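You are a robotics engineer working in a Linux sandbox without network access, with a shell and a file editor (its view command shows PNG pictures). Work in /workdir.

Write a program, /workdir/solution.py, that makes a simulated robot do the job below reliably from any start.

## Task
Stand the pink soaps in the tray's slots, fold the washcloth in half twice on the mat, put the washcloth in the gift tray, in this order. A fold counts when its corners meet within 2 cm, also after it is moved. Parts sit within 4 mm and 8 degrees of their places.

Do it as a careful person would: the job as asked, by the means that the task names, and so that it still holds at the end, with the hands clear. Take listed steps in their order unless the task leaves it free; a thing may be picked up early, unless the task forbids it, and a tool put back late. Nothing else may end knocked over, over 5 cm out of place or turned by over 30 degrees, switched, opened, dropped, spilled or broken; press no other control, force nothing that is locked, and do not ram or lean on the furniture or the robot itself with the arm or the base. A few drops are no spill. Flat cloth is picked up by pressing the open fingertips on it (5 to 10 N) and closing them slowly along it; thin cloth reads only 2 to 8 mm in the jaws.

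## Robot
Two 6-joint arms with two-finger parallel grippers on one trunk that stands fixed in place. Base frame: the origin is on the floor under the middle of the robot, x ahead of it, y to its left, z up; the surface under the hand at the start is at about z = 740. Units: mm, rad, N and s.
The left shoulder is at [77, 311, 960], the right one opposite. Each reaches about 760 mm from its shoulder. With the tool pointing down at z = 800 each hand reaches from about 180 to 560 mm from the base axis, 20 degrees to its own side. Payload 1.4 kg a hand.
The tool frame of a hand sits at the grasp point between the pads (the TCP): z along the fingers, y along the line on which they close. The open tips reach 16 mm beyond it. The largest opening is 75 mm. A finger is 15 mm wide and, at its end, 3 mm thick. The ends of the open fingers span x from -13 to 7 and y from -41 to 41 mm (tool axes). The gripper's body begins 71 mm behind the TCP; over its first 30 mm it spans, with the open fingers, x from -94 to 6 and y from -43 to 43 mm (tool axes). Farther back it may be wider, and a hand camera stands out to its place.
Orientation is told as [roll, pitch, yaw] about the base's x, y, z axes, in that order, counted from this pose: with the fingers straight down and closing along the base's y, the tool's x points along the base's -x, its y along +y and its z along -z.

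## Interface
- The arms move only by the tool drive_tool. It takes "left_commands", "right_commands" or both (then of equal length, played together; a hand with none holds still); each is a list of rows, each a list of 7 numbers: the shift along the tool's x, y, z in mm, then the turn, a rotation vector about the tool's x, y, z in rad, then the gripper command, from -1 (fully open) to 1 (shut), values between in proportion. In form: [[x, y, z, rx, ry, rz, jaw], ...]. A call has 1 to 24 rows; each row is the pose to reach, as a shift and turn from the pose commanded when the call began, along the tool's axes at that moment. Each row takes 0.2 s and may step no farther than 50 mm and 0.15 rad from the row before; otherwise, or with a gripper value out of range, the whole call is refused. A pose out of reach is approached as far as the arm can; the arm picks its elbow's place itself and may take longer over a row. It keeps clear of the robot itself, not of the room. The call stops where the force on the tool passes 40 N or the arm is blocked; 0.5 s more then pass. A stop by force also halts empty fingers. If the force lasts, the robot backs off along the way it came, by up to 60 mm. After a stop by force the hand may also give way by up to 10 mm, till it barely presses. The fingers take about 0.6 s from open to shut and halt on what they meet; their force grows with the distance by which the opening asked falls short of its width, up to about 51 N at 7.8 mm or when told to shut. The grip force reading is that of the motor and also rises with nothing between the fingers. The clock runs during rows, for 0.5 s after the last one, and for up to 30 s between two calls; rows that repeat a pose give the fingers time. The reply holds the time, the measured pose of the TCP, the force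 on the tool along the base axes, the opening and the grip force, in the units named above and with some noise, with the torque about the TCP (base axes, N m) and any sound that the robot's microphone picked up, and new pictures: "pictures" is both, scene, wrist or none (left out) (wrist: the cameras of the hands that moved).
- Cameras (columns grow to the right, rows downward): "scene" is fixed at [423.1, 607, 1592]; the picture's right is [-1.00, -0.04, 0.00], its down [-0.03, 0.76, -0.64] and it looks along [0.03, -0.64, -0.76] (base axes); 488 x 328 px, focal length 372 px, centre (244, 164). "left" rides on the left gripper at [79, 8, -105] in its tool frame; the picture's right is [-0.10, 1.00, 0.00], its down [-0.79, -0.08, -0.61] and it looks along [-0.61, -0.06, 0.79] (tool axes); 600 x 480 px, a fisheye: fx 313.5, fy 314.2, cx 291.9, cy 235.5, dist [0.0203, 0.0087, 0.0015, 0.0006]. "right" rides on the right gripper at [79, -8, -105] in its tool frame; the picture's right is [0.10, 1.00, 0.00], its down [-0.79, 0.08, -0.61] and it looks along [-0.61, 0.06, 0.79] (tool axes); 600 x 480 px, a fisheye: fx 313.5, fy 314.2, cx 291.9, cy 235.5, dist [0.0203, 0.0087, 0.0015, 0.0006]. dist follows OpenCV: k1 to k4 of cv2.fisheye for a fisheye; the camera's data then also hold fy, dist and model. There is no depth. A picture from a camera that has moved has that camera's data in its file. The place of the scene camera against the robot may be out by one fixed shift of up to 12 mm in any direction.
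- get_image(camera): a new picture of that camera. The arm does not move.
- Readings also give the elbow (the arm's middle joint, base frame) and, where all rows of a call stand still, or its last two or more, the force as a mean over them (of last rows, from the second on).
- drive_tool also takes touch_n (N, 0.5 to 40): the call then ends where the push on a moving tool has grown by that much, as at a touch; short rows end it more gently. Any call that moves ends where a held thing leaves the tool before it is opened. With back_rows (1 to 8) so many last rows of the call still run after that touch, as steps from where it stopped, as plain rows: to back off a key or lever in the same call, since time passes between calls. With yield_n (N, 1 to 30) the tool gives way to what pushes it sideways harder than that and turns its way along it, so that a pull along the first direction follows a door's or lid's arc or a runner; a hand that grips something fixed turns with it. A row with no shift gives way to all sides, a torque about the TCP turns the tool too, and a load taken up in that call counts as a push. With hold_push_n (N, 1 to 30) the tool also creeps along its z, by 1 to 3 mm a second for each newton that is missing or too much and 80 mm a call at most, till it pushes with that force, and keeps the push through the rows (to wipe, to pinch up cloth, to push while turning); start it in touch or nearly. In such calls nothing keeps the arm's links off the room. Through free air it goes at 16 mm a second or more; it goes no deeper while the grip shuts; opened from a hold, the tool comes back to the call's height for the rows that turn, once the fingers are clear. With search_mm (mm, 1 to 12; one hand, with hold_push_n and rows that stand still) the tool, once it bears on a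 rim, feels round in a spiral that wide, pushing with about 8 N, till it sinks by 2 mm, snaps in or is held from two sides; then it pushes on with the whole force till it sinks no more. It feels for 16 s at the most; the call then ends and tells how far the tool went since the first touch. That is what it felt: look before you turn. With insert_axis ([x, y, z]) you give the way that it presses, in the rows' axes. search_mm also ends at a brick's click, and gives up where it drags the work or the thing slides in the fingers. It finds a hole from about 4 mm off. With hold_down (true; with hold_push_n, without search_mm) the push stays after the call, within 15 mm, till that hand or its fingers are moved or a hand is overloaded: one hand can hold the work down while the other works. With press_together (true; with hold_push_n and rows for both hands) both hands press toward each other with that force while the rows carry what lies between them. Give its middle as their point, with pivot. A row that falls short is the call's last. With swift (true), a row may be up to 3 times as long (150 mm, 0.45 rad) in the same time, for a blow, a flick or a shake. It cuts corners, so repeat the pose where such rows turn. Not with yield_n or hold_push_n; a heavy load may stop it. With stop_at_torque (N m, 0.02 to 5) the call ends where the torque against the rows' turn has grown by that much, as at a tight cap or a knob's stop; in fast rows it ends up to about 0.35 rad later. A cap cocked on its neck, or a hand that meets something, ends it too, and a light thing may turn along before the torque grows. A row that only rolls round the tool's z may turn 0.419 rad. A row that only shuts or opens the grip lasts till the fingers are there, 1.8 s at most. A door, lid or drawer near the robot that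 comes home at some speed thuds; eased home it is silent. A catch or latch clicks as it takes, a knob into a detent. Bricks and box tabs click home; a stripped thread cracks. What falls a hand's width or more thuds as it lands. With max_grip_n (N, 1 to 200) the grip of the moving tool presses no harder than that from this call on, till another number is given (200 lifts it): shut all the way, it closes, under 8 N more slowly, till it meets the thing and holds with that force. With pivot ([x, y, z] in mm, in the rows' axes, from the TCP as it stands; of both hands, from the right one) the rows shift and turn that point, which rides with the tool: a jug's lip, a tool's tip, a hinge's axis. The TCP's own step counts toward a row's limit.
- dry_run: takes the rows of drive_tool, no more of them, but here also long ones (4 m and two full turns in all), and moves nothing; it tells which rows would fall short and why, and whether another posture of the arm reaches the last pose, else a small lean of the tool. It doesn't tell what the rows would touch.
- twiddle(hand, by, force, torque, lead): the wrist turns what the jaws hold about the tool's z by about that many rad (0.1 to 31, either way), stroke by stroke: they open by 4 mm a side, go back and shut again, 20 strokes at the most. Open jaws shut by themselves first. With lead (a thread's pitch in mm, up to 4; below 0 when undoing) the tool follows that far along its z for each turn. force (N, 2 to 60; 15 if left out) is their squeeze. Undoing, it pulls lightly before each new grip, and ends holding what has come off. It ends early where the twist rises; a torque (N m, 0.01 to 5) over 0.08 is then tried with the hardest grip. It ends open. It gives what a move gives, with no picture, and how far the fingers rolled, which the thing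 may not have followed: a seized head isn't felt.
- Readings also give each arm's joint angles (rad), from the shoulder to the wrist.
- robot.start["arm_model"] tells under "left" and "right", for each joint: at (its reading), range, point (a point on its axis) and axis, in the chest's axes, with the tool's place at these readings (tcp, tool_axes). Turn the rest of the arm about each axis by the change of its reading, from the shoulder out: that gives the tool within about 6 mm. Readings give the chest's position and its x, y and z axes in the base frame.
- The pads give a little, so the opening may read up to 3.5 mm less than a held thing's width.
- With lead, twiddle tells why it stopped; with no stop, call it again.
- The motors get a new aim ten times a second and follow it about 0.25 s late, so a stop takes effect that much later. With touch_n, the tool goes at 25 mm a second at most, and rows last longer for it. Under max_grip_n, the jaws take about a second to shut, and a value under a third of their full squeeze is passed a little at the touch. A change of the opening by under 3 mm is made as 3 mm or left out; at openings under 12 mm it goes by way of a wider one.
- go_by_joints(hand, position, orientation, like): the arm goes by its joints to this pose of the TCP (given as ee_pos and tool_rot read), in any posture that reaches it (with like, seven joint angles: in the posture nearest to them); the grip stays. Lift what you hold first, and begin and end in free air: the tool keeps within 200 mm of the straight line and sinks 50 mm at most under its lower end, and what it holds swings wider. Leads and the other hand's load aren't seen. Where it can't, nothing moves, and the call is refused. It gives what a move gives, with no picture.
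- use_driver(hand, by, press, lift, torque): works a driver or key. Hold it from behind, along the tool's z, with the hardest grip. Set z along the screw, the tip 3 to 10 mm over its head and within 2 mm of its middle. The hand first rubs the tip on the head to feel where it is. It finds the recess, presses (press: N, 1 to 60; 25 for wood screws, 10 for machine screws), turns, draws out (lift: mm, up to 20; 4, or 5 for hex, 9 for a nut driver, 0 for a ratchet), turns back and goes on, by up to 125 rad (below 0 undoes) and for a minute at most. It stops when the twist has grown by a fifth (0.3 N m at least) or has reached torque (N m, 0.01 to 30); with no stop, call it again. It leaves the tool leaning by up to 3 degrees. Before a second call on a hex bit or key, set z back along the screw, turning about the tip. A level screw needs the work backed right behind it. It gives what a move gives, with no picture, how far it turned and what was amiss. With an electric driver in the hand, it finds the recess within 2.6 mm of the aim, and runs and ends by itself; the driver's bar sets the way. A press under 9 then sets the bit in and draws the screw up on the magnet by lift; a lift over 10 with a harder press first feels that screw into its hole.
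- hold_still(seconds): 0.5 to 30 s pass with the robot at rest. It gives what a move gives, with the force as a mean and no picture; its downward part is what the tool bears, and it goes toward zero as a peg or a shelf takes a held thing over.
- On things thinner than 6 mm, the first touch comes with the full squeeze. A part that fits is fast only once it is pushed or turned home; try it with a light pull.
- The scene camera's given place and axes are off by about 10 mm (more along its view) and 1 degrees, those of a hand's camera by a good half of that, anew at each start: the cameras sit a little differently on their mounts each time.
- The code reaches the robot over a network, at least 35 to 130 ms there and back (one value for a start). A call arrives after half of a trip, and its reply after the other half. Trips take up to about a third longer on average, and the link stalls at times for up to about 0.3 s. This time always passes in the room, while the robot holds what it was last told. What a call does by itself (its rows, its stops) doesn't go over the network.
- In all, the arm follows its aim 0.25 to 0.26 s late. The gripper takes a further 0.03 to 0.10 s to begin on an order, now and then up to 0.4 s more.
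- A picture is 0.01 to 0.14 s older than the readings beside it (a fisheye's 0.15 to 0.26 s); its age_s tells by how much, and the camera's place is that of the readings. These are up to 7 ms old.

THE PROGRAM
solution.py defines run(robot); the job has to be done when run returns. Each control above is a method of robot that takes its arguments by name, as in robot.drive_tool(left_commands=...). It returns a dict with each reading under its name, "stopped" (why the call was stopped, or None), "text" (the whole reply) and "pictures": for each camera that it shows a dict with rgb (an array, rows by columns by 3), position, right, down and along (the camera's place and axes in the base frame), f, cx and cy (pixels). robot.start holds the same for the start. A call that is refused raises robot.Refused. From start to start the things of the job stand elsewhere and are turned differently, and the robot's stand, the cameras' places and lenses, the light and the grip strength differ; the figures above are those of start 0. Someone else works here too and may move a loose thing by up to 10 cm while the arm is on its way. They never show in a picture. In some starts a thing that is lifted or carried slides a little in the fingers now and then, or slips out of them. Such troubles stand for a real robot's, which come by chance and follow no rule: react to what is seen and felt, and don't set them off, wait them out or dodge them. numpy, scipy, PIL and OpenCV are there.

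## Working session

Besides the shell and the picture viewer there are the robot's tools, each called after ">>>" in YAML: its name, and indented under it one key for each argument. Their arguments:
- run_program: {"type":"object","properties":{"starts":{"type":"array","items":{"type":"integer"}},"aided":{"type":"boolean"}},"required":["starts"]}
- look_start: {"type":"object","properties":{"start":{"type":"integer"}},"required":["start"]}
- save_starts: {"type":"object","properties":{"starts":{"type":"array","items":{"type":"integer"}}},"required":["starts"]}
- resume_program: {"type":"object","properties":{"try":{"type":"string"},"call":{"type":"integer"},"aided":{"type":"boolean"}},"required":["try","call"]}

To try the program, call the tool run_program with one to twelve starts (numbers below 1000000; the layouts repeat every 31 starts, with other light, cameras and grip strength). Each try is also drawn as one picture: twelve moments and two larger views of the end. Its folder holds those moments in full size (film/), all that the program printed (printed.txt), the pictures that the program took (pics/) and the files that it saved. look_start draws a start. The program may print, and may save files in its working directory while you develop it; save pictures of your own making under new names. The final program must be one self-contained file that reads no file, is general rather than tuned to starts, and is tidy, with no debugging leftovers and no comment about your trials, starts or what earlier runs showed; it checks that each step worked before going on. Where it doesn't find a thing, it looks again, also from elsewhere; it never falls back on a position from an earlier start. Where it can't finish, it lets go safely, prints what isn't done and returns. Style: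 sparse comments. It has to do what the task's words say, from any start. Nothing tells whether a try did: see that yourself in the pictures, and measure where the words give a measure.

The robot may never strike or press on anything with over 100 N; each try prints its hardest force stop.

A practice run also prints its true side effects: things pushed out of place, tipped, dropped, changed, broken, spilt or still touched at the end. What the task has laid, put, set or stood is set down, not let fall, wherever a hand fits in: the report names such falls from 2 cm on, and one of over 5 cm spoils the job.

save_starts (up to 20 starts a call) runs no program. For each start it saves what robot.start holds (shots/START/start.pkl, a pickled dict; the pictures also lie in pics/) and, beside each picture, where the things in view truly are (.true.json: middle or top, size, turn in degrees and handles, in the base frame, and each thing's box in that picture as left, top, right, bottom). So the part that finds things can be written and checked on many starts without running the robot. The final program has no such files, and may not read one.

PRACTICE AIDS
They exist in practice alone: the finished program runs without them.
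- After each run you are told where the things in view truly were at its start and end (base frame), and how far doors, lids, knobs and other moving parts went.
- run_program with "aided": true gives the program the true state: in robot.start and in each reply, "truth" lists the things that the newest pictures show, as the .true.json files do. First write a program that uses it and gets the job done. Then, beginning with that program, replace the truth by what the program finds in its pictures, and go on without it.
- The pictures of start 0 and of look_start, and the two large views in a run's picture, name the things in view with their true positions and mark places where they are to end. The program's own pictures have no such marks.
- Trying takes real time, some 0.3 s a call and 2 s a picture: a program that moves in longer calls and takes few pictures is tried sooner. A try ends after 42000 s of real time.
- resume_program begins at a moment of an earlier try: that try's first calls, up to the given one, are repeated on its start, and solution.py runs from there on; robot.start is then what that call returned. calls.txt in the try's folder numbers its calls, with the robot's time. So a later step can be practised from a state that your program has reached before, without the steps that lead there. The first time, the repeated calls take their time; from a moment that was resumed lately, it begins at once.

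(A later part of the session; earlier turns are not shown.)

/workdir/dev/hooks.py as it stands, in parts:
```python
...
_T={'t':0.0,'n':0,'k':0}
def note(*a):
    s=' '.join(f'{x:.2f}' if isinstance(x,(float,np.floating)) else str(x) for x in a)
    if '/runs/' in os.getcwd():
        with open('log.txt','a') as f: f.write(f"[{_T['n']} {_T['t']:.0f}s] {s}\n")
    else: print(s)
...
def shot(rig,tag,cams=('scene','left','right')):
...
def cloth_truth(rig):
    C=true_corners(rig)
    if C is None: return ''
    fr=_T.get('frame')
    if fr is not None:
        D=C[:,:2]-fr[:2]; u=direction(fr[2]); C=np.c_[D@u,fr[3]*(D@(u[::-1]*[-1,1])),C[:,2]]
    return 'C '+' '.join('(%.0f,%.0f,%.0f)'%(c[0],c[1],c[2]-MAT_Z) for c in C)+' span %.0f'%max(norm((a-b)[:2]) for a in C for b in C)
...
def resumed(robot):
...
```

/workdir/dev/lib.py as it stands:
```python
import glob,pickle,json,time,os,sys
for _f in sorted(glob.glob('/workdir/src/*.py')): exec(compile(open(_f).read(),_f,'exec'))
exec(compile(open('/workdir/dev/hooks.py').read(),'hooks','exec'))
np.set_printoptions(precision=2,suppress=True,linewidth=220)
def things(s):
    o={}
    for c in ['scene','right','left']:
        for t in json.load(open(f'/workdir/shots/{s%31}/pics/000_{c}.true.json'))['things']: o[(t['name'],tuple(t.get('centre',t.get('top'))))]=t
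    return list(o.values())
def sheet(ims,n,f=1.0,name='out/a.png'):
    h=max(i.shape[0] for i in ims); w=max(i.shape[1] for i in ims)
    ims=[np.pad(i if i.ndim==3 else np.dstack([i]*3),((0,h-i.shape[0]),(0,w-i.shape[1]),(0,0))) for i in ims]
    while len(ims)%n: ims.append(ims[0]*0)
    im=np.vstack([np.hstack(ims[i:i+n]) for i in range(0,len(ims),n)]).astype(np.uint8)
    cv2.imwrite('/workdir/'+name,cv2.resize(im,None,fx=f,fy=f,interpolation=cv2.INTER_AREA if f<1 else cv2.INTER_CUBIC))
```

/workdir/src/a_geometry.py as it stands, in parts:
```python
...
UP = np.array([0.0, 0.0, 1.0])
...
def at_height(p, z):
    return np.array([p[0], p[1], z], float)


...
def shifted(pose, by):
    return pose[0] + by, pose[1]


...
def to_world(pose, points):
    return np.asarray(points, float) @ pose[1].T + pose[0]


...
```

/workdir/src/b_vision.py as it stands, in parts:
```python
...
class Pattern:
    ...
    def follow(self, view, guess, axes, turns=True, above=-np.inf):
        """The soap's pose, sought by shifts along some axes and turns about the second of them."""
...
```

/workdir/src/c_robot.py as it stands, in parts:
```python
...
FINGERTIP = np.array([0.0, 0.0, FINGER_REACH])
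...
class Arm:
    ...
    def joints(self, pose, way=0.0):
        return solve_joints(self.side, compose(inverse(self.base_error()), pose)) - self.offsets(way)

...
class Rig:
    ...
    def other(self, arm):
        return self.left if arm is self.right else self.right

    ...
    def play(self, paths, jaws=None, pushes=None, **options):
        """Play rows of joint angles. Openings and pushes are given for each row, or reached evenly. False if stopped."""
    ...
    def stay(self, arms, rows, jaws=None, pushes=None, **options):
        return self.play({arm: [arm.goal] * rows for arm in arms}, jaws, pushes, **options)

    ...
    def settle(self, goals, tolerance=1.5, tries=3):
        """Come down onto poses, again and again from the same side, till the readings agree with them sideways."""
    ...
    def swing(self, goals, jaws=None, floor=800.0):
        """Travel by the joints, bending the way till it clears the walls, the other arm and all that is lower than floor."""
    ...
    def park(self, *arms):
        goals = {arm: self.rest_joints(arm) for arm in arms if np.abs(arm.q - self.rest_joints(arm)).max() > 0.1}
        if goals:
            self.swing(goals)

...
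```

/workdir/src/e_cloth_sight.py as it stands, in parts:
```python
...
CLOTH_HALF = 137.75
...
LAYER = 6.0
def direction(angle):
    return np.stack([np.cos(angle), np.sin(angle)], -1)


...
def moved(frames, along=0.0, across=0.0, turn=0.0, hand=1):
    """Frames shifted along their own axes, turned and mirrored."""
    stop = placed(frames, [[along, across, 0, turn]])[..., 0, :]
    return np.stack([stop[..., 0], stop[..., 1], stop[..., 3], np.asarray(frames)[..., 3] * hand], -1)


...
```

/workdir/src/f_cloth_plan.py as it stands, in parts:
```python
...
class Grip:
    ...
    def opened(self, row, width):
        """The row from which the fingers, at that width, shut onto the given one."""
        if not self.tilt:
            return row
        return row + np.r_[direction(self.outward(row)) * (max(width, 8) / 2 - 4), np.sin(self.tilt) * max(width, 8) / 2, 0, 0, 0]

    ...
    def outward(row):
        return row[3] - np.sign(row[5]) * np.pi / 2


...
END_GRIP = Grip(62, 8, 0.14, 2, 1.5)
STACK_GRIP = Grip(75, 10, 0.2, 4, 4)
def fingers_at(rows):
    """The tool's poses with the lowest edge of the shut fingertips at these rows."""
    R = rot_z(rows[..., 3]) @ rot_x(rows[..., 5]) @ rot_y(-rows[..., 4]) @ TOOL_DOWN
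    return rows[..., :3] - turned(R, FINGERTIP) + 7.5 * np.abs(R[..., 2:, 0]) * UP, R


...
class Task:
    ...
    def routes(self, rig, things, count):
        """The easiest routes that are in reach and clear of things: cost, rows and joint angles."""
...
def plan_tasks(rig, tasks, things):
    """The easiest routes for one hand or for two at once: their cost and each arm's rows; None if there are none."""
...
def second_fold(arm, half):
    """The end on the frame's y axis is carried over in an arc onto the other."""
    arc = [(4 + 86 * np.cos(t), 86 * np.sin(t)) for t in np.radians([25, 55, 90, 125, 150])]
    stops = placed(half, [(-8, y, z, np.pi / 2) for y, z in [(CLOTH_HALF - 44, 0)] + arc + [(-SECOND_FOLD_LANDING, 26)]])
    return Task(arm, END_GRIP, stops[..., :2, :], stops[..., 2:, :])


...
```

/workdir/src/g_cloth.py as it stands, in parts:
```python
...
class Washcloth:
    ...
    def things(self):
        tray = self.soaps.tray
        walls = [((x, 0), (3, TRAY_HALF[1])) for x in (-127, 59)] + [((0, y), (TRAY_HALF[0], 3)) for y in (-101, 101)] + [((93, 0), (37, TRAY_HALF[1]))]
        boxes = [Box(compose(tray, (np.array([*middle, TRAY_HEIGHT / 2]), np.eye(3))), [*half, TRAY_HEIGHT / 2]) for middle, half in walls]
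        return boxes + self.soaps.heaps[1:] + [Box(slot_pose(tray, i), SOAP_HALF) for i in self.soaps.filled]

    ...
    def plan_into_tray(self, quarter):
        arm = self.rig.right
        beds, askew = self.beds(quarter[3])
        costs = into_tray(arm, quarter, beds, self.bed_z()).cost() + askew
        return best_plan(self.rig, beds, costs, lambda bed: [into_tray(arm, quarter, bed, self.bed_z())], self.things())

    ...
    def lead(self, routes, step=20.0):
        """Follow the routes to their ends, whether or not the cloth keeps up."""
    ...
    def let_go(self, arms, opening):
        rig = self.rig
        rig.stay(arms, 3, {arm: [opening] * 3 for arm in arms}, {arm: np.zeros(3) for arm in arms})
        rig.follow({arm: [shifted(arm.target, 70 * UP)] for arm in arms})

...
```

```bash
cd /workdir && cat src/e_cloth_sight.py; cat dev/lg.sh dev/mont.py dev/build.py; python3 dev/build.py exp/e25.py; tail -5 solution.py
```

```text
# ---------------------------------------------------------------- seeing the cloth
# A frame of the cloth is [x, y, heading, hand]; hand is 1, or -1 where its y axis is mirrored.
# A stop of the fingers is [x, y, z, the heading along which they close].

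CLOTH_HALF = 137.75
FLAT, HALF, QUARTER = CLOTH_HALF * np.array([[1, 1], [0.5, 1], [0.5, 0.5]])
LAYER = 6.0


def direction(angle):
    return np.stack([np.cos(angle), np.sin(angle)], -1)


def placed(frames, stops, z=MAT_Z):
    """Stops that are given in the cloth's frame, in the base frame; for one frame or many."""
    x, y, turn, hand = np.moveaxis(np.asarray(frames, float), -1, 0)[..., None]
    a, b, height, closing = np.asarray(stops, float).T
    c, s = np.cos(turn), np.sin(turn)
    return np.stack(np.broadcast_arrays(x + c * a - s * hand * b, y + s * a + c * hand * b, z + height, turn + hand * closing), -1)


def moved(frames, along=0.0, across=0.0, turn=0.0, hand=1):
    """Frames shifted along their own axes, turned and mirrored."""
    stop = placed(frames, [[along, across, 0, turn]])[..., 0, :]
    return np.stack([stop[..., 0], stop[..., 1], stop[..., 3], np.asarray(frames)[..., 3] * hand], -1)


def rim(half, step=8.0, inset=10.0):
    """Stops round a rectangle, heading out of it; and for each the side that it is on."""
    stops = []
    for side in range(4):
        out, reach, span = direction(side * np.pi / 2), half[side % 2], half[1 - side % 2] - inset
        stops += [[*(reach * out + t * out[::-1] * [-1, 1]), 0, side * np.pi / 2] for t in np.linspace(-span, span, int(2 * span / step) + 1)]
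    return np.array(stops), np.round(np.array(stops)[:, 3] / (np.pi / 2)).astype(int)


class Outline:
    """The cloth as seen from above in some views, at the height of its edges."""

    def __init__(self, views, near, z):
        self.grid, self.z = Grid(near, np.array([320, 320]), 1.25), z
        points = self.grid.points(z)
        seen = np.array([view.look_up(view.open, points) for view in views]) > 0.99
        share = np.where(seen, [view.look_up(view.yellow(), points) for view in views], 1).min(0) * seen.any(0)
        labels, count = ndimage.label(cv2.morphologyEx((share > 0.5).astype(np.uint8), cv2.MORPH_OPEN, disc(2)))
        if count == 0:
            raise Surprise("the washcloth was not found")
        self.mask = ndimage.binary_fill_holes(labels == np.bincount(labels.ravel())[1:].argmax() + 1)
        self.depth = ndimage.distance_transform_edt(self.mask) * self.grid.step
        self.area = self.mask.sum() * self.grid.step ** 2
        self.centre = self.grid.xy[self.mask].mean(0)
        contour = max(cv2.findContours(self.mask.astype(np.uint8), cv2.RETR_EXTERNAL, cv2.CHAIN_APPROX_NONE)[0], key=len)[:, 0, ::-1]
        self.whole = ndimage.minimum_filter(seen.any(0), 7, mode="constant")[tuple(contour.T)].mean() > 0.99
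        contour = ndimage.gaussian_filter1d(self.grid.place(contour), 1.5, axis=0, mode="wrap")
        length = np.r_[0, np.cumsum(norm(np.diff(contour, axis=0)))]
        self.contour = np.array([np.interp(np.arange(0, length[-1]), length, axis) for axis in contour.T]).T

    def beyond(self, stops, reach=30.0):
        """How far beyond each stop, along its heading, the cloth ends."""
        steps = np.arange(0.25 - reach, reach, 0.5)[:, None]
        return 0.5 * self.grid.read(self.mask, stops[:, None, :2] + steps * direction(stops[:, 3])[:, None]).sum(1) - reach

    def fit(self, frame, stops):
        """The frame in which the stops lie on the outline, and how far that is from each."""
        slopes = np.c_[direction(stops[:, 3]), stops[:, 0] * np.sin(stops[:, 3]) - stops[:, 1] * np.cos(stops[:, 3])]
        for scale in (20, 10, 5, 3, 2, 2):
            miss = self.beyond(placed(frame, stops))
            weights = 1 / np.sqrt(1 + (miss / scale) ** 2)
            frame = moved(frame, *np.linalg.lstsq(slopes * weights[:, None], miss * weights, rcond=1e-4)[0])
        return frame, self.beyond(placed(frame, stops))

    def extremes(self):
        """The four points of the outline that span the most."""
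        hull = cv2.convexHull(self.contour[::3].astype(np.float32))[:, 0]
        spans = hull - hull[:, None]
        areas = spans[:, :, None, 0] * spans[:, None, :, 1] - spans[:, :, None, 1] * spans[:, None, :, 0]
        i, j = np.unravel_index(np.ptp(areas, axis=2).argmax(), areas.shape[:2])
        return hull[[i, j, areas[i, j].argmax(), areas[i, j].argmin()]]

    def flat_frame(self, laid):
        """If the cloth is smooth from the edge that trailed to its middle: the frame with that line for its y axis, and its length."""
        stops = rim(FLAT, 4, 8)[0]
        stops = stops[stops[:, 0] < 30]
        frame = self.fit(np.r_[self.centre, laid[2:]], stops)[0]
        ends, worst = [], 0
        for sign in (1, -1):
            own, miss = self.fit(frame, stops[sign * stops[:, 1] > 85])
            ends.append(placed(own, [[0, sign * CLOTH_HALF, 0, 0]])[0, :2])
            worst = max(worst, np.percentile(np.abs(miss), 90), 30 * abs(wrap(own[2] - frame[2])))
            note('  flat?', own, np.percentile(np.abs(miss), [50, 90, 100]), placed(own, [[-CLOTH_HALF, sign * CLOTH_HALF, 0, 0]])[0, :2])  #dev
        note('  flat?', worst, norm(ends[0] - ends[1]) - 2 * CLOTH_HALF, self.area / (2 * CLOTH_HALF) ** 2)  #dev
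        if worst < 3.5 and abs(norm(ends[0] - ends[1]) - 2 * CLOTH_HALF) < 14 and self.area > 3.3 * CLOTH_HALF ** 2:
            return np.r_[np.mean(ends, axis=0), heading(ends[0] - ends[1]) - laid[3] * np.pi / 2, laid[3]], norm(ends[0] - ends[1])
        return None

    def folded_frame(self, guess, half, creases):
        """The frame of a folded cloth that lies about as guessed, laid along its creases; and how far each side is off."""
        stops, side = rim(half, 5, 22)
        frame = np.r_[self.centre, guess[2:]]
        for _ in range(2):
            frame = self.fit(frame, stops[np.isin(side, creases)])[0]
            miss = self.beyond(placed(frame, stops))
            off = np.array([np.median(miss[side == k]) for k in range(4)])
        note('  folded?', frame, off, [np.percentile(miss[side == k], [5, 95]).round().tolist() for k in range(4)])  #dev
        return frame, off

    def corners(self):
        """What may be corners of the cloth: place, heading into the cloth and doubt, the likeliest first."""
        def chord(first, last):
            return np.roll(self.contour, -last, axis=0) - np.roll(self.contour, -first, axis=0)

        def between(a, b):
            return np.abs(wrap(heading(a) - heading(b)))

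        ahead, behind = unit(chord(6, 26)), unit(chord(-6, -26))
        inward = unit(ahead + behind)
        bend = sum(between(chord(6 * s, 20 * s), chord(20 * s, 42 * s)) for s in (1, -1))
        blunt = np.abs(between(chord(0, 9), chord(0, -9)) - between(ahead, behind))
        doubt = 2 * np.abs(between(ahead, behind) - np.pi / 2) + 0.7 * bend + 1.5 * blunt
        doubt += np.minimum(norm(self.contour[:, None] - self.extremes()).min(1) / 30, 1)
        doubt[self.grid.read(self.depth, self.contour + 25 * inward) < 8] = np.inf
        best = np.nonzero((doubt == ndimage.minimum_filter1d(doubt, 61, mode="wrap")) & (doubt < 4.0))[0]
        return [(self.contour[i], heading(inward[i]), doubt[i]) for i in best[np.argsort(doubt[best])]]

    def agrees_with(self, view):
        """Whether a later view shows the cloth in the same place."""
        points = self.grid.points(self.z)
        there = (self.depth > 8) & view.sees(points)
        return there.sum() < 300 or view.look_up(np.maximum(view.yellow(), 1 - view.lit), points)[there].mean() > 0.93


#!/bin/bash
# compact log of a run
cut -c1-${2:-200} /workdir/runs/$1/log.txt | grep -v "settle\|slot cover\|  soap " | sed 's/np.float32//g; s/array//g; s/  */ /g; s/(\[ */[/g; s/ *\])/]/g'
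import sys,glob,cv2,numpy as np
# mont.py rundir-glob pattern ncols scale
fs=sorted(glob.glob(f'/workdir/runs/{sys.argv[1]}/{sys.argv[2]}')); n=int(sys.argv[3]); f=float(sys.argv[4])
if len(sys.argv)>5: fs=eval('fs['+sys.argv[5]+']')
ims=[cv2.imread(x) for x in fs]
h=max(i.shape[0] for i in ims); w=max(i.shape[1] for i in ims)
ims=[np.pad(i,((0,h-i.shape[0]),(0,w-i.shape[1]),(0,0))) for i in ims]
while len(ims)%n: ims.append(ims[0]*0)
im=np.vstack([np.hstack(ims[i:i+n]) for i in range(0,len(ims),n)])
cv2.imwrite('/workdir/out/a.png',cv2.resize(im,None,fx=f,fy=f,interpolation=cv2.INTER_AREA)); print(len(fs),im.shape)
import sys,glob,re
mode=sys.argv[1] if len(sys.argv)>1 else 'dev'
parts=[open(f).read() for f in sorted(glob.glob('/workdir/src/*.py'))]
src=''.join(parts)
if mode=='final':
    src='\n'.join(l for l in src.split('\n') if not l.rstrip().endswith('#dev')).rstrip()+'\n'
else:
    src+='\n'+open('/workdir/dev/hooks.py').read()
    if mode!='dev': src+='\n'+open(mode).read()
compile(src,'solution.py','exec'); open('/workdir/solution.py','w').write(src)
        END_GRIP.drag,END_GRIP.drift=drag,drift
        rows=plan_tasks(rig,[second_fold(arm,half)],w.things())[1]
        w.take(END_GRIP,rows,None)
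        if drift: w.lead(rows)
        w.let_go([arm],62); note('DONE',drag,drift,cloth_truth(rig)); shot(rig,'end',('scene','right'))
```

>>> resume_program:
  try: "037_start0"
  call: 254
  aided: true

```text
start 0: the program ran to its end; ended at 491 s after 48 calls; force stops 0; side effects: none; picture: runs/043_start0/film.png
truly, at the start (base frame, mm): gift tray middle [533.0, -296.0, 756.0], turned -12.0 degrees; guest soap middle [344.0, 283.0, 767.0], turned -115.0 degrees; guest soap middle [536.0, 206.0, 767.0], turned -7.0 degrees; guest soap middle [369.0, 190.0, 767.0], turned -35.0 degrees; guest soap middle [522.0, 152.0, 767.0], turned 161.0 degrees; washcloth middle [441.0, -27.0, 760.0], its own corners [[454.0, -25.0, 745.0], [529.0, -109.0, 745.0], [321.0, -20.0, 745.0], [446.0, 112.0, 746.0]], 40% lying open; mat top [488.0, -40.0, 742.0], turned -90.0 degrees; gift tray top [500.0, -289.0, 746.0], turned -12.0 degrees; brown mailer right front ear middle [369.0, 433.0, 741.0], turned to -0.0 degrees (shut 90.0, open 0.0); brown mailer front wall middle [368.0, 540.0, 741.0], turned to 0.0 degrees (shut 90.0, open 0.0); brown mailer right outer wall middle [447.0, 424.0, 741.0], turned to -0.0 degrees (shut 90.0, open 0.0); brown mailer right wall top middle [447.0, 393.0, 741.0], turned to -0.0 degrees (shut 90.0, open 0.0); brown mailer middle [447.0, 540.0, 741.0], turned -90.0 degrees; brown mailer right inner wall middle [447.0, 363.0, 741.0], turned to -0.0 degrees (shut 90.0, open 0.0); brown mailer left front ear middle [369.0, 647.0, 741.0], turned to -0.0 degrees (shut 90.0, open 0.0); banded soap bar middle [448.0, 270.0, 755.0], turned -4.0 degrees
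truly, at the end (base frame, mm): gift tray middle [531.0, -296.0, 756.0], turned -12.0 degrees; guest soap middle [638.0, -243.0, 774.0], turned 167.0 degrees; guest soap middle [617.0, -340.0, 773.0], turned 167.0 degrees; guest soap middle [606.0, -389.0, 772.0], turned 167.0 degrees; guest soap middle [628.0, -292.0, 773.0], turned -13.0 degrees; washcloth middle [456.0, -64.0, 755.0], its own corners [[398.0, -125.0, 759.0], [404.0, -114.0, 764.0], [395.0, -140.0, 748.0], [385.0, -134.0, 756.0]], 27% lying open; mat top [488.0, -40.0, 742.0], turned -90.0 degrees; gift tray top [498.0, -288.0, 746.0], turned -12.0 degrees; banded soap bar middle [448.0, 270.0, 755.0], turned -4.0 degrees
truly, parts that move: brown mailer right front ear turns from 90 (shut) to 0 (open) degrees: -0 at the start, -0 to -0 on the way, -0 at the end; brown mailer front wall turns from 90 (shut) to 0 (open) degrees: 0 at the start, 0 to 0 on the way, 0 at the end; brown mailer right outer wall turns from 90 (shut) to 0 (open) degrees: -0 at the start, -0 to -0 on the way, -0 at the end; brown mailer right wall top turns from 90 (shut) to 0 (open) degrees: -0 at the start, -0 to -0 on the way, -0 at the end; brown mailer right inner wall turns from 90 (shut) to 0 (open) degrees: -0 at the start, -0 to -0 on the way, -0 at the end; brown mailer left front ear turns from 90 (shut) to 0 (open) degrees: -0 at the start, -0 to -0 on the way, -0 at the end; brown mailer right back ear turns from 90 (shut) to 0 (open) degrees: 0 at the start, 0 to 0 on the way, 0 at the end; brown mailer right lid wing turns from 90 (shut) to 0 (open) degrees: 0 at the start, 0 to 0 on the way, 0 at the end
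```

```bash
cd /workdir && dev/lg.sh 043_start0; ls runs/043_start0; python3 dev/mont.py '043_start0' 'd*.jpg' 1 1.0
```

```text
[4 0s] HALF C (-68,140,12) (-64,136,3) (-63,-141,6) (-73,-134,16) span 281
[9 444s] down [1.5 0.7 1.7] 6.74 C (-68,140,12) (-64,136,3) (-63,-141,7) (-73,-134,17) span 281
[11 446s] stroked [ 1.35 -13.59 0.97] [3.7 3.4 0. ] C (-71,131,12) (-64,136,4) (-63,-141,6) (-72,-144,15) span 280
[13 448s] lifted C (-71,131,12) (-64,136,4) (-63,-141,5) (-71,-145,14) span 281
[18 454s] down [-0.2 0.3 1.8] 5.52 C (-71,131,12) (-64,136,4) (-63,-141,5) (-72,-145,15) span 281
[20 456s] stroked [ 1.07 -5.29 0.37] [2.6 5.3 1.9] C (-73,127,12) (-64,136,4) (-63,-141,5) (-70,-148,15) span 284
[22 458s] lifted C (-74,127,13) (-64,136,4) (-63,-141,5) (-70,-149,14) span 285
[27 470s] pressed ([-6.36, 4.1], [-3.03, 2.42, -4.62], np.float64(8.4))
[29 472s] shut (8.0, [-5.62, 5.23, 0.4]) C (-65,124,32) (-47,132,4) (-63,-140,6) (-73,-133,15) span 272
[32 474s] DONE 0.45 0 C (-71,116,7) (-51,132,3) (-63,-140,6) (-73,-133,16) span 272
[34 474s] end ('l', [440, 99, 828], 62.2, [0, -1, -3] ('r', [270, -321, 1010], 39.9, [1, -1, 2] [[385, 116, 749], [404, 132, 745], [395, -140, 748], [385, -133, 758]] 0.47 774.00
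[38 481s] pressed ([-6.73, 2.84], [-5.03, 2.8 , -5.81], np.float64(7.4))
[40 483s] shut (5.5, [-8.05, 1.56, 1.21]) C (-76,106,9) (-46,116,20) (-63,-140,6) (-73,-133,16) span 256
[43 487s] led (5.0, [0.49, 5.49, 2.12]) C (-58,-119,29) (-39,-70,43) (-63,-140,6) (-73,-134,15) span 75
[46 490s] DONE 0.45 10 C (-60,-125,17) (-54,-114,22) (-63,-140,6) (-73,-134,14) span 28
[48 490s] end ('l', [443, -85, 855], 62.2, [5, -4, -1] ('r', [269, -321, 1010], 39.9, [2, 0, 1] [[398, -125, 759], [404, -114, 764], [395, -140, 748], [385, -134, 756]] 0.27 779.00
calls.txt
d001_end.jpg
d002_end.jpg
film
film.png
log.txt
pics
printed.txt
solution.py
2 (960, 997, 3)
```

```bash
cd /workdir; cat dev/t29.py; cat dev/st.py; ls runs/038*/; cat exp/e23.py; grep -h "FOLD\|STOW\|DONE\|led\|shut" runs/037_start0/log.txt runs/039_start2/log.txt runs/039_start5/log.txt | sed 's/np.float32//g; s/array//g; s/  */ /g; s/(\[ */[/g; s/ *\])/]/g' | cut -c1-190 | grep -v "soap" | tail -40
```

```text
exec(open('/workdir/dev/lib.py').read())
src,C=pickle.load(open(glob.glob('/workdir/runs/'+sys.argv[1])[0],'rb')); ims=[]
for s in src:
    v=View(*s); t=C.mean(0); z=unit(t-v.pose[0]); x=unit(np.cross(z,UP)); y=np.cross(z,x)
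    g=(np.moveaxis(np.indices((400,400)),0,-1)-200)*0.25; P=t+g[...,1:]*x+g[...,:1]*y
    im=np.ascontiguousarray(cv2.remap(bgr(v),v.project(P).astype(np.float32),None,cv2.INTER_CUBIC))
    for c in C:
        p=v.pose[0]+(c-v.pose[0])*norm(t-v.pose[0])/((c-v.pose[0])@z)-t
        cv2.circle(im,(int(200+p@x*4),int(200+p@y*4)),2,(0,0,255),-1)
    ims.append(im)
sheet(ims,4)
exec(open('/workdir/dev/lib.py').read())
def texture(view):
    g=np.log(view.grey+2); h=cv2.GaussianBlur(g,(0,0),0.7)-cv2.GaussianBlur(g,(0,0),2.5)
    return (h/np.sqrt(cv2.GaussianBlur(h*h,(0,0),2.0)+0.004**2)).astype(np.float32)
def relief(views,grid,heights,window=2.2):
    layers=[np.dstack([texture(v)*v.open,v.open,v.yellow()*v.open]) for v in views]
    costs=[]
    for z in heights:
        pts=grid.points(z); S=np.array([v.look_up(l,pts) for v,l in zip(views,layers)])
        t,o,y=S[...,0],S[...,1],S[...,2]
        blur=lambda x: cv2.GaussianBlur(x,(0,0),window/grid.step)
        n=o.sum(0); energy=(t*t).sum(0)
        ncc=blur(t.sum(0)**2-energy)/(blur(energy*np.maximum(n-1,0))+0.3)
        frac=y.sum(0)/np.maximum(n,1)
        costs.append(ncc-1.0*(1-frac))
    costs=np.array(costs); best=costs.argmax(0)
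    return heights[best],costs.max(0),costs
if __name__=='__main__':
    ims=[]
    for f in sys.argv[1:]:
        out,C,target=pickle.load(open(glob.glob(f)[0],'rb'))
        views=[View(*o) for o in out]; grid=Grid(target,np.array([75,75]),0.6); t0=time.time()
        H,Q,_=relief(views,grid,np.arange(743,790,1.0)); print(time.time()-t0)
        im=cv2.applyColorMap(np.uint8(np.clip((H-742)*6,0,255)),cv2.COLORMAP_TURBO); im[Q<0.2]=0
        k=2; im=cv2.resize(im,None,fx=k,fy=k,interpolation=cv2.INTER_NEAREST)
        for i,c in enumerate(C):
            p=np.int32((c[:2]-grid.origin)/grid.step*k)[::-1]; cv2.circle(im,tuple(map(int,p)),4,(255,255,255),1); cv2.putText(im,str(i),tuple(map(int,p+6)),0,0.5,(255,255,255))
        v=views[0]; o=cv2.resize(v.look_up(bgr(v),grid.points(target[2]+5)),None,fx=k,fy=k)
        ims.append(np.vstack([im,o]))
    sheet(ims,len(ims),0.75)
calls.txt
film
film.png
k001_corner.pkl
log.txt
pics
printed.txt
solution.py
def run(robot):
    rig,w=resumed(robot); a=rig.right
    C=true_corners(rig); target=at_height(C.mean(0),755); out=heading(target[:2]-np.array([451.,-71])); ims=[]; views=[]
    random=np.random.default_rng(0)
    for az,el in ((0,35),(0,55),(-45,40),(45,40),(-45,62),(45,62),(0,88),(180,60)):
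        d=np.r_[direction(out+np.radians(az))*np.cos(np.radians(el)),np.sin(np.radians(el))]; best=None
        yaw,lean,roll=random.uniform([-np.pi,-1.0,-0.8],[np.pi,1.3,0.8],(20000,3)).T
        R=hand_turn(yaw,lean)@rot_x(roll)
        for dist in (140,170,200,240):
            eye=target+d*dist; loc=-d@R
            q=a.joints((eye-R@a.eye()[0],R)); ok=(joint_margin(q)>0.08)&(loc[:,0]<0.0)&(loc[:,0]>-0.42)&(np.abs(loc[:,1])<0.5)&(loc[:,2]>0)
            if ok.any(): ok[ok]=(rig.room(a.body(q[ok],75),floor=775)>10)&(rig.gap({a:q[ok]})>30)&(rig.room(a.body(q[ok],75),w.things())>20)
            if ok.any(): best=q[ok][norm(q[ok]-a.q).argmin()]; break
        note(az,el,dist,best)
        if best is None: continue
        rig.swing({a:best},{a:75},floor=790); v=rig.view(a); views.append(v)
    keep_views('corner',views,C)
[12 396s] FOLD 1 C (-136,135,10) (111,135,3) (91,-141,3) (-137,-125,7) span 359
[20 413s] shut (6.3, [-1.64, -0.42, 0.13]) (6.3, [-0.62, 0.29, -0.18]) C (-125,142,1) (111,135,4) (96,-140,3) (-126,-132,8) span 359
[23 420s] led (3.6, [-1.3 , -1.02, 5.43]) (3.8, [0.85, -1.11, 2.92]) C (-93,127,12) (-89,124,4) (-68,-153,6) (-78,-146,16) span 281
[34 437s] FOLD 2 C (-68,140,12) (-64,136,3) (-63,-141,6) (-73,-133,16) span 281
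[42 451s] shut (7.3, [-6.12, 9.43, 0.18]) C (-55,130,28) (-51,129,13) (-63,-141,6) (-73,-132,16) span 271
[45 455s] led (6.9, [-1.19, -0.08, 4.38]) C (-57,-70,48) (-51,-67,33) (-63,-141,6) (-73,-132,15) span 75
[56 470s] STOW C (-61,-82,17) (-62,-55,23) (-65,-74,4) (-76,-66,12) span 27
[63 481s] shut (11.1, [-3.36, -15.05, 2.87]) C (-46,-59,15) (-50,-15,58) (-41,-60,9) (-63,-61,17) span 48
[67 489s] led (10.5, [2.84, -1.72, 5.21]) C (-19,-266,24) (-15,-224,67) (-13,-269,16) (-36,-265,24) span 46
[165 312s] SOAPS DONE
[181 338s] shut (3.1, [0.62, 9.55, 0.58]) (6.7, [-3.14, -0.62, 1.01]) C (408,-22,3) (483,-106,3) (288,-11,6) (390,96,9) span 222
[185 349s] led (2.6, [4.39, -11.93, 12.98]) (4.1, [-2.04, 7.97, 11.74]) C (567,114,3) (540,-160,5) (305,-84,40) (313,99,33) span 344
[204 390s] shut (2.2, [5.11, 5.46, 1.37]) (3.6, [4.63, -6.18, 0.84]) C (-129,94,6) (-103,-145,10) (142,-87,3) (126,129,9) span 357
[208 400s] led (2.2, [-0.9 , -2.05, 4.36]) (3.4, [-2.66, -0.07, 2.67]) C (-117,107,17) (-111,-113,20) (146,-138,3) (141,138,9) span 359
[220 422s] FOLD 1 1.00 C (-133,126,17) (-137,-126,6) (136,-138,3) (135,138,9) span 379
[241 454s] shut (4.6, [0.28, -1.06, 2.29]) (5.3, [-2.78, 0.62, 1.81]) C (-127,135,11) (-125,-134,6) (118,-138,3) (115,136,10) span 367
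[244 460s] led (4.6, [-1.19, -0.18, -0.62]) (5.0, [-1.38, 0.79, -1.52]) C (-36,140,18) (-35,-136,12) (-33,-135,4) (-27,138,3) span 276
[255 477s] FOLD 2 C (-65,136,19) (-64,-139,12) (-61,-138,4) (-56,135,3) span 275
[263 491s] shut (8.2, [-0.69, 8.49, 3.47]) C (-58,123,14) (-65,-130,13) (-61,-138,4) (-51,115,3) span 261
[266 495s] led (7.0, [-1.22, 0.69, -0.53]) C (-59,-70,36) (-65,-130,13) (-61,-138,4) (-50,-75,24) span 68
[287 535s] STOW C (-58,-80,21) (-63,-65,11) (-59,-73,3) (-54,-52,31) span 28
[294 544s] shut (12.7, [0.07, -11.22, 5.83]) C (-55,-39,26) (-57,-41,6) (-50,-51,4) (-47,-27,57) span 23
[298 553s] led (10.6, [3.7 , 2.36, 5.74]) C (-23,-286,37) (-16,-285,17) (-10,-271,10) (-28,-284,67) span 22
[308 566s] CLOTH DONE C (-62,-57,19) (-69,-40,12) (-60,-56,7) (-58,-41,34) span 19
[204 375s] SOAPS DONE
[221 402s] shut (4.0, [-2.05, 5.5 , -0.73]) (4.8, [3.84, -7.71, 1.96]) C (475,54,3) (480,-40,2) (289,39,0) (398,161,10) span 217
[225 411s] led (4.0, [1.06, -0.83, 7.17]) (4.8, [-1.54, -1.73, 4.09]) C (464,9,3) (595,-49,7) (377,35,28) (581,163,27) span 241
[243 441s] shut (2.8, [7.99, 5.23, 0.15]) (2.5, [-13.01, -1.3 , -0.86]) C (1,-44,2) (133,-114,3) (-71,-17,12) (119,114,32) span 230
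[248 454s] led (2.5, [-2.21, -2.06, -2.86]) (2.5, [-1.65, 0.2 , 4.16]) C (-109,137,8) (-142,-138,5) (112,-111,26) (110,107,41) span 351
[260 478s] FOLD 1 1.00 C (-130,132,8) (-135,-145,5) (138,-114,5) (131,135,3) span 386
[269 499s] shut (7.8, [-0.46, -0.24, 0.12]) (5.8, [-0.51, 0.03, -0.13]) C (-116,132,8) (-118,-142,5) (128,-125,4) (126,138,3) span 371
[272 505s] led (4.0, [2.48, -0.68, 2.23]) (5.0, [0.9 , -0.9 , 5.56]) C (-69,133,14) (-42,-140,11) (-55,-135,3) (-80,140,5) span 282
[284 523s] FOLD 2 C (-57,134,15) (-56,-139,11) (-67,-134,3) (-67,142,5) span 282
[295 536s] shut (7.8, [0.68, 11.12, 0.41]) C (-42,142,19) (-59,-127,11) (-69,-127,3) (-50,144,14) span 271
[298 540s] led (7.5, [0.92, 3.39, 1.61]) C (-48,-54,45) (-59,-127,11) (-69,-127,3) (-56,-54,42) span 75
[320 580s] STOW C (-66,-74,16) (-63,-58,10) (-73,-57,3) (-74,-60,22) span 18
[327 589s] shut (12.2, [-1.67, -14.03, 4.94]) C (-38,-60,18) (-49,-52,17) (-65,-57,4) (-60,-49,59) span 27
[331 597s] led (10.2, [0.62, 0.63, 8.07]) C (-54,-207,27) (-49,-197,30) (-60,-189,12) (-42,-177,72) span 33
[341 610s] CLOTH DONE C (-64,-68,15) (-64,-53,14) (-73,-52,8) (-72,-56,25) span 19
```

```bash
cd /workdir && cat > exp/e26.py <<'EOF'
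def take2(w,grip,routes,stroke,mu=0.5,dw=6.0,log=True):
    rig=w.rig; arm=next(iter(routes)); row=routes[arm][0]; inward=-at_height(direction(grip.outward(row)),0)
    def pose(width,shift=0.0,height=0.0): return shifted(fingers_at(grip.opened(row,width)),shift*inward+height*UP)
    def anchor(): 
        d=arm.tip-to_world(pose(arm.width),FINGERTIP); return np.array([d@inward,np.cross(inward,d)[2],d[2]])
    rig.park(rig.other(arm)); rig.swing({arm:arm.joints(pose(grip.opening,0,70))},{arm:grip.opening})
    rig.settle({arm:pose(grip.opening,0,10+LAYER*grip.layers)},1.5)
    note('above',anchor())
    rig.follow({arm:[pose(grip.opening,0,2)]},12); note('low',anchor(),arm.force,cloth_truth(rig))
    rig.stay([arm],2,pushes={arm:-grip.force*UP},max_grip_n=200); a0=anchor(); note('pressed',a0,arm.force,cloth_truth(rig))
    shift=0.0; push=grip.force*(mu*inward-UP)
    for k in range(6):
        left=stroke-(anchor()[0]-a0[0])
        if k and left<1.0: break
        shift+=left*(0.6 if k==0 else 0.9)
        rig.follow({arm:[pose(grip.opening,shift)]},5,pushes={arm:push}); note(' stroke',shift,anchor(),arm.force,cloth_truth(rig))
    widths=np.r_[np.arange(grip.opening,13,-dw)]
    for part in np.array_split(np.arange(1,len(widths)),2):
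        hand=[widths[i] for i in part]+[widths[part[-1]]]; jaw=[widths[part[0]-1]]+[widths[i] for i in part]
        rig.play({arm:[arm.joints(pose(x,shift),arm.way[0]) for x in hand]},{arm:jaw}); note(' closing',arm.width,anchor(),arm.force,cloth_truth(rig))
    ok=rig.play({arm:[arm.joints(pose(0,shift),arm.way[0])]*2},{arm:[0,0]})
    if not ok: rig.stay([arm],3,{arm:[0]*3},{arm:-0.5*grip.force*UP})
    note('shut',ok,arm.width,anchor(),cloth_truth(rig))
    return anchor()
def run(robot):
    rig,w=resumed(robot)
    half=np.array([453.5,0,0.01,1]); _T['frame']=half; note('HALF',cloth_truth(rig))
    arm=rig.left; END_GRIP.force=6
    rows=plan_tasks(rig,[second_fold(arm,half)],w.things())[1]
    take2(w,END_GRIP,rows,12)
    w.lead(rows); w.let_go([arm],40); note('DONE',cloth_truth(rig))
    quarter=moved(half,across=-CLOTH_HALF/2); _T['frame']=quarter
    plan=w.plan_into_tray(quarter); take2(w,STACK_GRIP,plan[2],0); w.lead(plan[2]); w.let_go([rig.right],50); _T['frame']=plan[1]; note('IN TRAY',cloth_truth(rig))
    shot(rig,'end',('scene','right'))
EOF
python3 dev/build.py exp/e26.py
```

```text
(no output)
```

>>> resume_program:
  try: "037_start0"
  call: 254
  aided: true

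```text
start 0: the program ran to its end; ended at 504 s after 58 calls; force stops 0; side effects: none; picture: runs/044_start0/film.png
truly, at the start (base frame, mm): gift tray middle [533.0, -296.0, 756.0], turned -12.0 degrees; guest soap middle [344.0, 283.0, 767.0], turned -115.0 degrees; guest soap middle [536.0, 206.0, 767.0], turned -7.0 degrees; guest soap middle [369.0, 190.0, 767.0], turned -35.0 degrees; guest soap middle [522.0, 152.0, 767.0], turned 161.0 degrees; washcloth middle [441.0, -27.0, 760.0], its own corners [[454.0, -25.0, 745.0], [529.0, -109.0, 745.0], [321.0, -20.0, 745.0], [446.0, 112.0, 746.0]], 40% lying open; mat top [488.0, -40.0, 742.0], turned -90.0 degrees; gift tray top [500.0, -289.0, 746.0], turned -12.0 degrees; brown mailer right front ear middle [369.0, 433.0, 741.0], turned to -0.0 degrees (shut 90.0, open 0.0); brown mailer front wall middle [368.0, 540.0, 741.0], turned to 0.0 degrees (shut 90.0, open 0.0); brown mailer right outer wall middle [447.0, 424.0, 741.0], turned to -0.0 degrees (shut 90.0, open 0.0); brown mailer right wall top middle [447.0, 393.0, 741.0], turned to -0.0 degrees (shut 90.0, open 0.0); brown mailer middle [447.0, 540.0, 741.0], turned -90.0 degrees; brown mailer right inner wall middle [447.0, 363.0, 741.0], turned to -0.0 degrees (shut 90.0, open 0.0); brown mailer left front ear middle [369.0, 647.0, 741.0], turned to -0.0 degrees (shut 90.0, open 0.0); banded soap bar middle [448.0, 270.0, 755.0], turned -4.0 degrees
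truly, at the end (base frame, mm): gift tray middle [531.0, -296.0, 756.0], turned -12.0 degrees; guest soap middle [638.0, -243.0, 774.0], turned 167.0 degrees; guest soap middle [617.0, -340.0, 773.0], turned 167.0 degrees; guest soap middle [606.0, -389.0, 772.0], turned 167.0 degrees; guest soap middle [628.0, -292.0, 773.0], turned -13.0 degrees; washcloth middle [497.0, -274.0, 760.0], its own corners [[434.0, -338.0, 766.0], [434.0, -304.0, 773.0], [429.0, -336.0, 753.0], [420.0, -336.0, 762.0]], 27% lying open; mat top [488.0, -40.0, 742.0], turned -90.0 degrees; gift tray top [498.0, -288.0, 746.0], turned -12.0 degrees; brown mailer right front ear middle [369.0, 433.0, 741.0], turned to -0.0 degrees (shut 90.0, open 0.0); brown mailer front wall middle [368.0, 540.0, 741.0], turned to 0.0 degrees (shut 90.0, open 0.0); brown mailer right wall top middle [447.0, 393.0, 741.0], turned to -0.0 degrees (shut 90.0, open 0.0); brown mailer right inner wall middle [447.0, 363.0, 741.0], turned to -0.0 degrees (shut 90.0, open 0.0); brown mailer right outer wall middle [447.0, 424.0, 741.0], turned to -0.0 degrees (shut 90.0, open 0.0); banded soap bar middle [448.0, 270.0, 755.0], turned -4.0 degrees; brown mailer middle [447.0, 540.0, 741.0], turned -90.0 degrees; brown mailer right back ear middle [525.0, 433.0, 741.0], turned to 0.0 degrees (shut 90.0, open 0.0)
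truly, parts that move: brown mailer right front ear turns from 90 (shut) to 0 (open) degrees: -0 at the start, -0 to -0 on the way, -0 at the end; brown mailer front wall turns from 90 (shut) to 0 (open) degrees: 0 at the start, 0 to 0 on the way, 0 at the end; brown mailer right outer wall turns from 90 (shut) to 0 (open) degrees: -0 at the start, -0 to -0 on the way, -0 at the end; brown mailer right wall top turns from 90 (shut) to 0 (open) degrees: -0 at the start, -0 to -0 on the way, -0 at the end; brown mailer right inner wall turns from 90 (shut) to 0 (open) degrees: -0 at the start, -0 to -0 on the way, -0 at the end; brown mailer left front ear turns from 90 (shut) to 0 (open) degrees: -0 at the start, -0 to -0 on the way, -0 at the end; brown mailer right back ear turns from 90 (shut) to 0 (open) degrees: 0 at the start, 0 to 0 on the way, 0 at the end; brown mailer right lid wing turns from 90 (shut) to 0 (open) degrees: 0 at the start, 0 to 0 on the way, 0 at the end
```

```bash
cd /workdir && dev/lg.sh 044_start0
```

```text
[4 0s] HALF C (-68,140,12) (-64,136,3) (-63,-141,6) (-73,-134,16) span 281
[8 449s] above [ 0.05 -0.34 21.15]
[10 450s] low [ 0.13 -1.15 1.59] [0.1 0.3 2.1] C (-68,140,12) (-64,136,3) (-63,-141,6) (-73,-134,16) span 281
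[12 451s] pressed [-2.14 -4.43 -4.12] [-2.4 1.4 6.9] C (-68,140,11) (-64,136,3) (-63,-141,6) (-73,-134,16) span 281
[14 453s] stroke 7.20 [ 1.32 -4.84 -4.02] [0. 4.1 7.2] C (-68,140,11) (-64,136,3) (-63,-141,6) (-73,-134,16) span 281
[16 454s] stroke 14.89 [ 6.3 -5.48 -4.65] [-2.3 6.5 7. ] C (-67,137,15) (-64,136,3) (-63,-141,6) (-73,-134,16) span 278
[18 455s] stroke 18.10 [ 6.89 -5.75 -4.75] [-2.8 7.1 6.2] C (-67,137,15) (-64,136,3) (-63,-141,6) (-73,-134,16) span 278
[20 456s] stroke 20.78 [ 8.38 -5.86 -4.76] [-2.1 6. 7.1] C (-67,136,15) (-63,135,3) (-63,-141,6) (-73,-134,16) span 277
[22 457s] stroke 22.12 [ 9.48 -5.56 -4.69] [-2.9 7.7 6.8] C (-67,135,15) (-63,135,3) (-63,-141,6) (-73,-134,16) span 276
[24 459s] closing 42.60 [ 5.02 -5.55 -3.75] [-3.9 10.5 8.6] C (-67,135,12) (-62,132,4) (-63,-141,6) (-73,-134,16) span 276
[26 460s] closing 41.40 [ 4.95 -5.84 -4.11] [-3.8 17. 9.7] C (-67,136,12) (-62,132,4) (-63,-141,6) (-73,-134,16) span 277
[28 462s] shut True 41.40 [ 5.23 -5.82 -4.24] C (-67,136,12) (-62,132,4) (-63,-141,6) (-73,-134,16) span 277
[31 467s] led (5.9, [1. , 0.43, 3.1]) C (-49,-80,65) (-36,-64,54) (-63,-141,6) (-73,-134,16) span 82
[34 470s] DONE C (-54,-143,17) (-62,-105,22) (-63,-141,5) (-74,-134,14) span 39
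[34 470s] plan [ 494.36 -290.62 -0.22 1. ] cost 0.03 0.03 [('right', [[1.0, 10.0], [-12.0, 10.0]]]
[37 480s] above [ 1.31 -0.02 35.23]
[39 481s] low [1.57 0.06 3.46] [-0.9 -0.4 1.1] C (-54,-75,17) (-62,-36,22) (-63,-72,5) (-74,-65,14) span 39
[41 482s] pressed [-2.66 3.02 -3.17] [-0.1 1.3 10. ] C (-55,-75,17) (-64,-36,22) (-63,-72,5) (-74,-66,14) span 40
[43 483s] stroke 0.00 [ 1.7 4.09 -2.84] [-3.2 -5.6 10.3] C (-55,-75,17) (-63,-36,22) (-63,-72,5) (-74,-66,14) span 40
[45 485s] closing 43.90 [ 0.85 4.13 -2.27] [ 0.6 -5.8 10.2] C (-48,-71,19) (-60,-37,31) (-57,-70,8) (-70,-65,19) span 35
[47 487s] closing 16.80 [3.54 3.02 2.81] [-1.7 -6.7 12.1] C (-42,-44,37) (-50,-11,50) (-44,-49,20) (-58,-48,36) span 39
[49 488s] shut True 11.80 [ 3.83 -2.65 3.71] C (-35,-39,37) (-43,-7,50) (-35,-46,16) (-49,-49,33) span 42
[53 496s] led (11.5, [1.96, 1.37, 3.93]) C (-7,-257,48) (-13,-224,55) (-9,-264,25) (-24,-265,40) span 42
[56 504s] IN TRAY C (-52,-61,24) (-59,-28,31) (-57,-60,11) (-66,-62,20) span 35
[58 504s] end ('l', [248, 391, 1014], 39.9, [2, 0, 0] ('r', [473, -308, 839], 50.4, [2, -1, -2] [[434, -338, 766], [434, -304, 773], [429, -336, 753], [420, -336, 762]] 0.27 787.00
```

```bash
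cd /workdir; grep -h "plan\|mat \[" runs/039_start2/log.txt runs/039_start5/log.txt | cut -c1-60,200-330 | tail -4;  grep -h "  plan" runs/039_start2/log.txt runs/039_start5/log.txt | cut -c1-150; grep -o "mat \[.*" runs/039_start[25]/log.txt; python3 dev/t29.py '038_start0/k*corner.pkl'
```

```text
[235 428s]   plan [463.09  53.32   0.     1.    -1.  ] cost 
[259 478s]   plan [463.09  53.32   0.     1.   469.81  45.76
[283 523s]   plan left cost 0.06 0.03 [('left', [[-0.0, 10.0
[319 580s]   plan [ 485.65 -249.47   -1.4     1.  ] cost 0.0
[173 326s]   plan [421.77   3.28   3.15  -1.     1.  ] cost 3.74 2.37 [('left', [[-31.0, 10.0], [-45.0, 40.0]]), ('right', [[102.0, 10.0], [75.0, 50.0
[196 377s]   plan [421.77   3.28   0.     1.     1.  ] cost 0.42 0.40 [('left', [[-48.0, 20.0], [-45.0, 30.0]]), ('right', [[41.0, 20.0], [45.0, 30.0]
[219 422s]   plan [381.77   3.14   3.15  -1.   413.     1.89   3.14  -1.     1.  ] cost 1.06 0.06 [('left', [[-90.0, 10.0], [-90.0, 10.0]]), ('right',
[254 477s]   plan left cost 0.00 0.00 [('left', [[-0.0, 0.0], [-0.0, 0.0]])]
[286 535s]   plan [ 454.92 -303.58    1.37   -1.  ] cost 0.00 0.00 [('right', [[2.0, 0.0], [-102.0, 0.0]])]
[213 390s]   plan [463.09  53.32   0.     1.     1.  ] cost 0.43 0.37 [('left', [[-21.0, 10.0], [-45.0, 30.0]]), ('right', [[28.0, 20.0], [45.0, 30.0]
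[213 390s]   plan [463.09  53.32   0.     1.     1.  ] cost 2.71 0.90 [('left', [[9.0, 0.0], [-15.0, 20.0]]), ('right', [[83.0, 30.0], [45.0, 30.0]])]
[235 428s]   plan [463.09  53.32   0.     1.    -1.  ] cost 2.71 1.76 [('left', [[-60.0, 30.0], [75.0, 0.0]]), ('right', [[94.0, 10.0], [45.0, 30.0]])
[259 478s]   plan [463.09  53.32   0.     1.   469.81  45.76  -0.1    1.     1.  ] cost 0.68 0.15 [('left', [[-95.0, 10.0], [-90.0, 10.0]]), ('right',
[283 523s]   plan left cost 0.06 0.03 [('left', [[-0.0, 10.0], [-0.0, 10.0]])]
[319 580s]   plan [ 485.65 -249.47   -1.4     1.  ] cost 0.03 0.03 [('right', [[2.0, 10.0], [-80.0, 10.0]])]
runs/039_start2/log.txt:mat [442.91 -38.38 742.  ] -0.14
runs/039_start2/log.txt:mat [441.91 -36.65 742.  ] 0.20
runs/039_start5/log.txt:mat [478.1  11.7 742. ] 0.23
runs/039_start5/log.txt:mat [483.27  13.41 742.  ] 0.26
```

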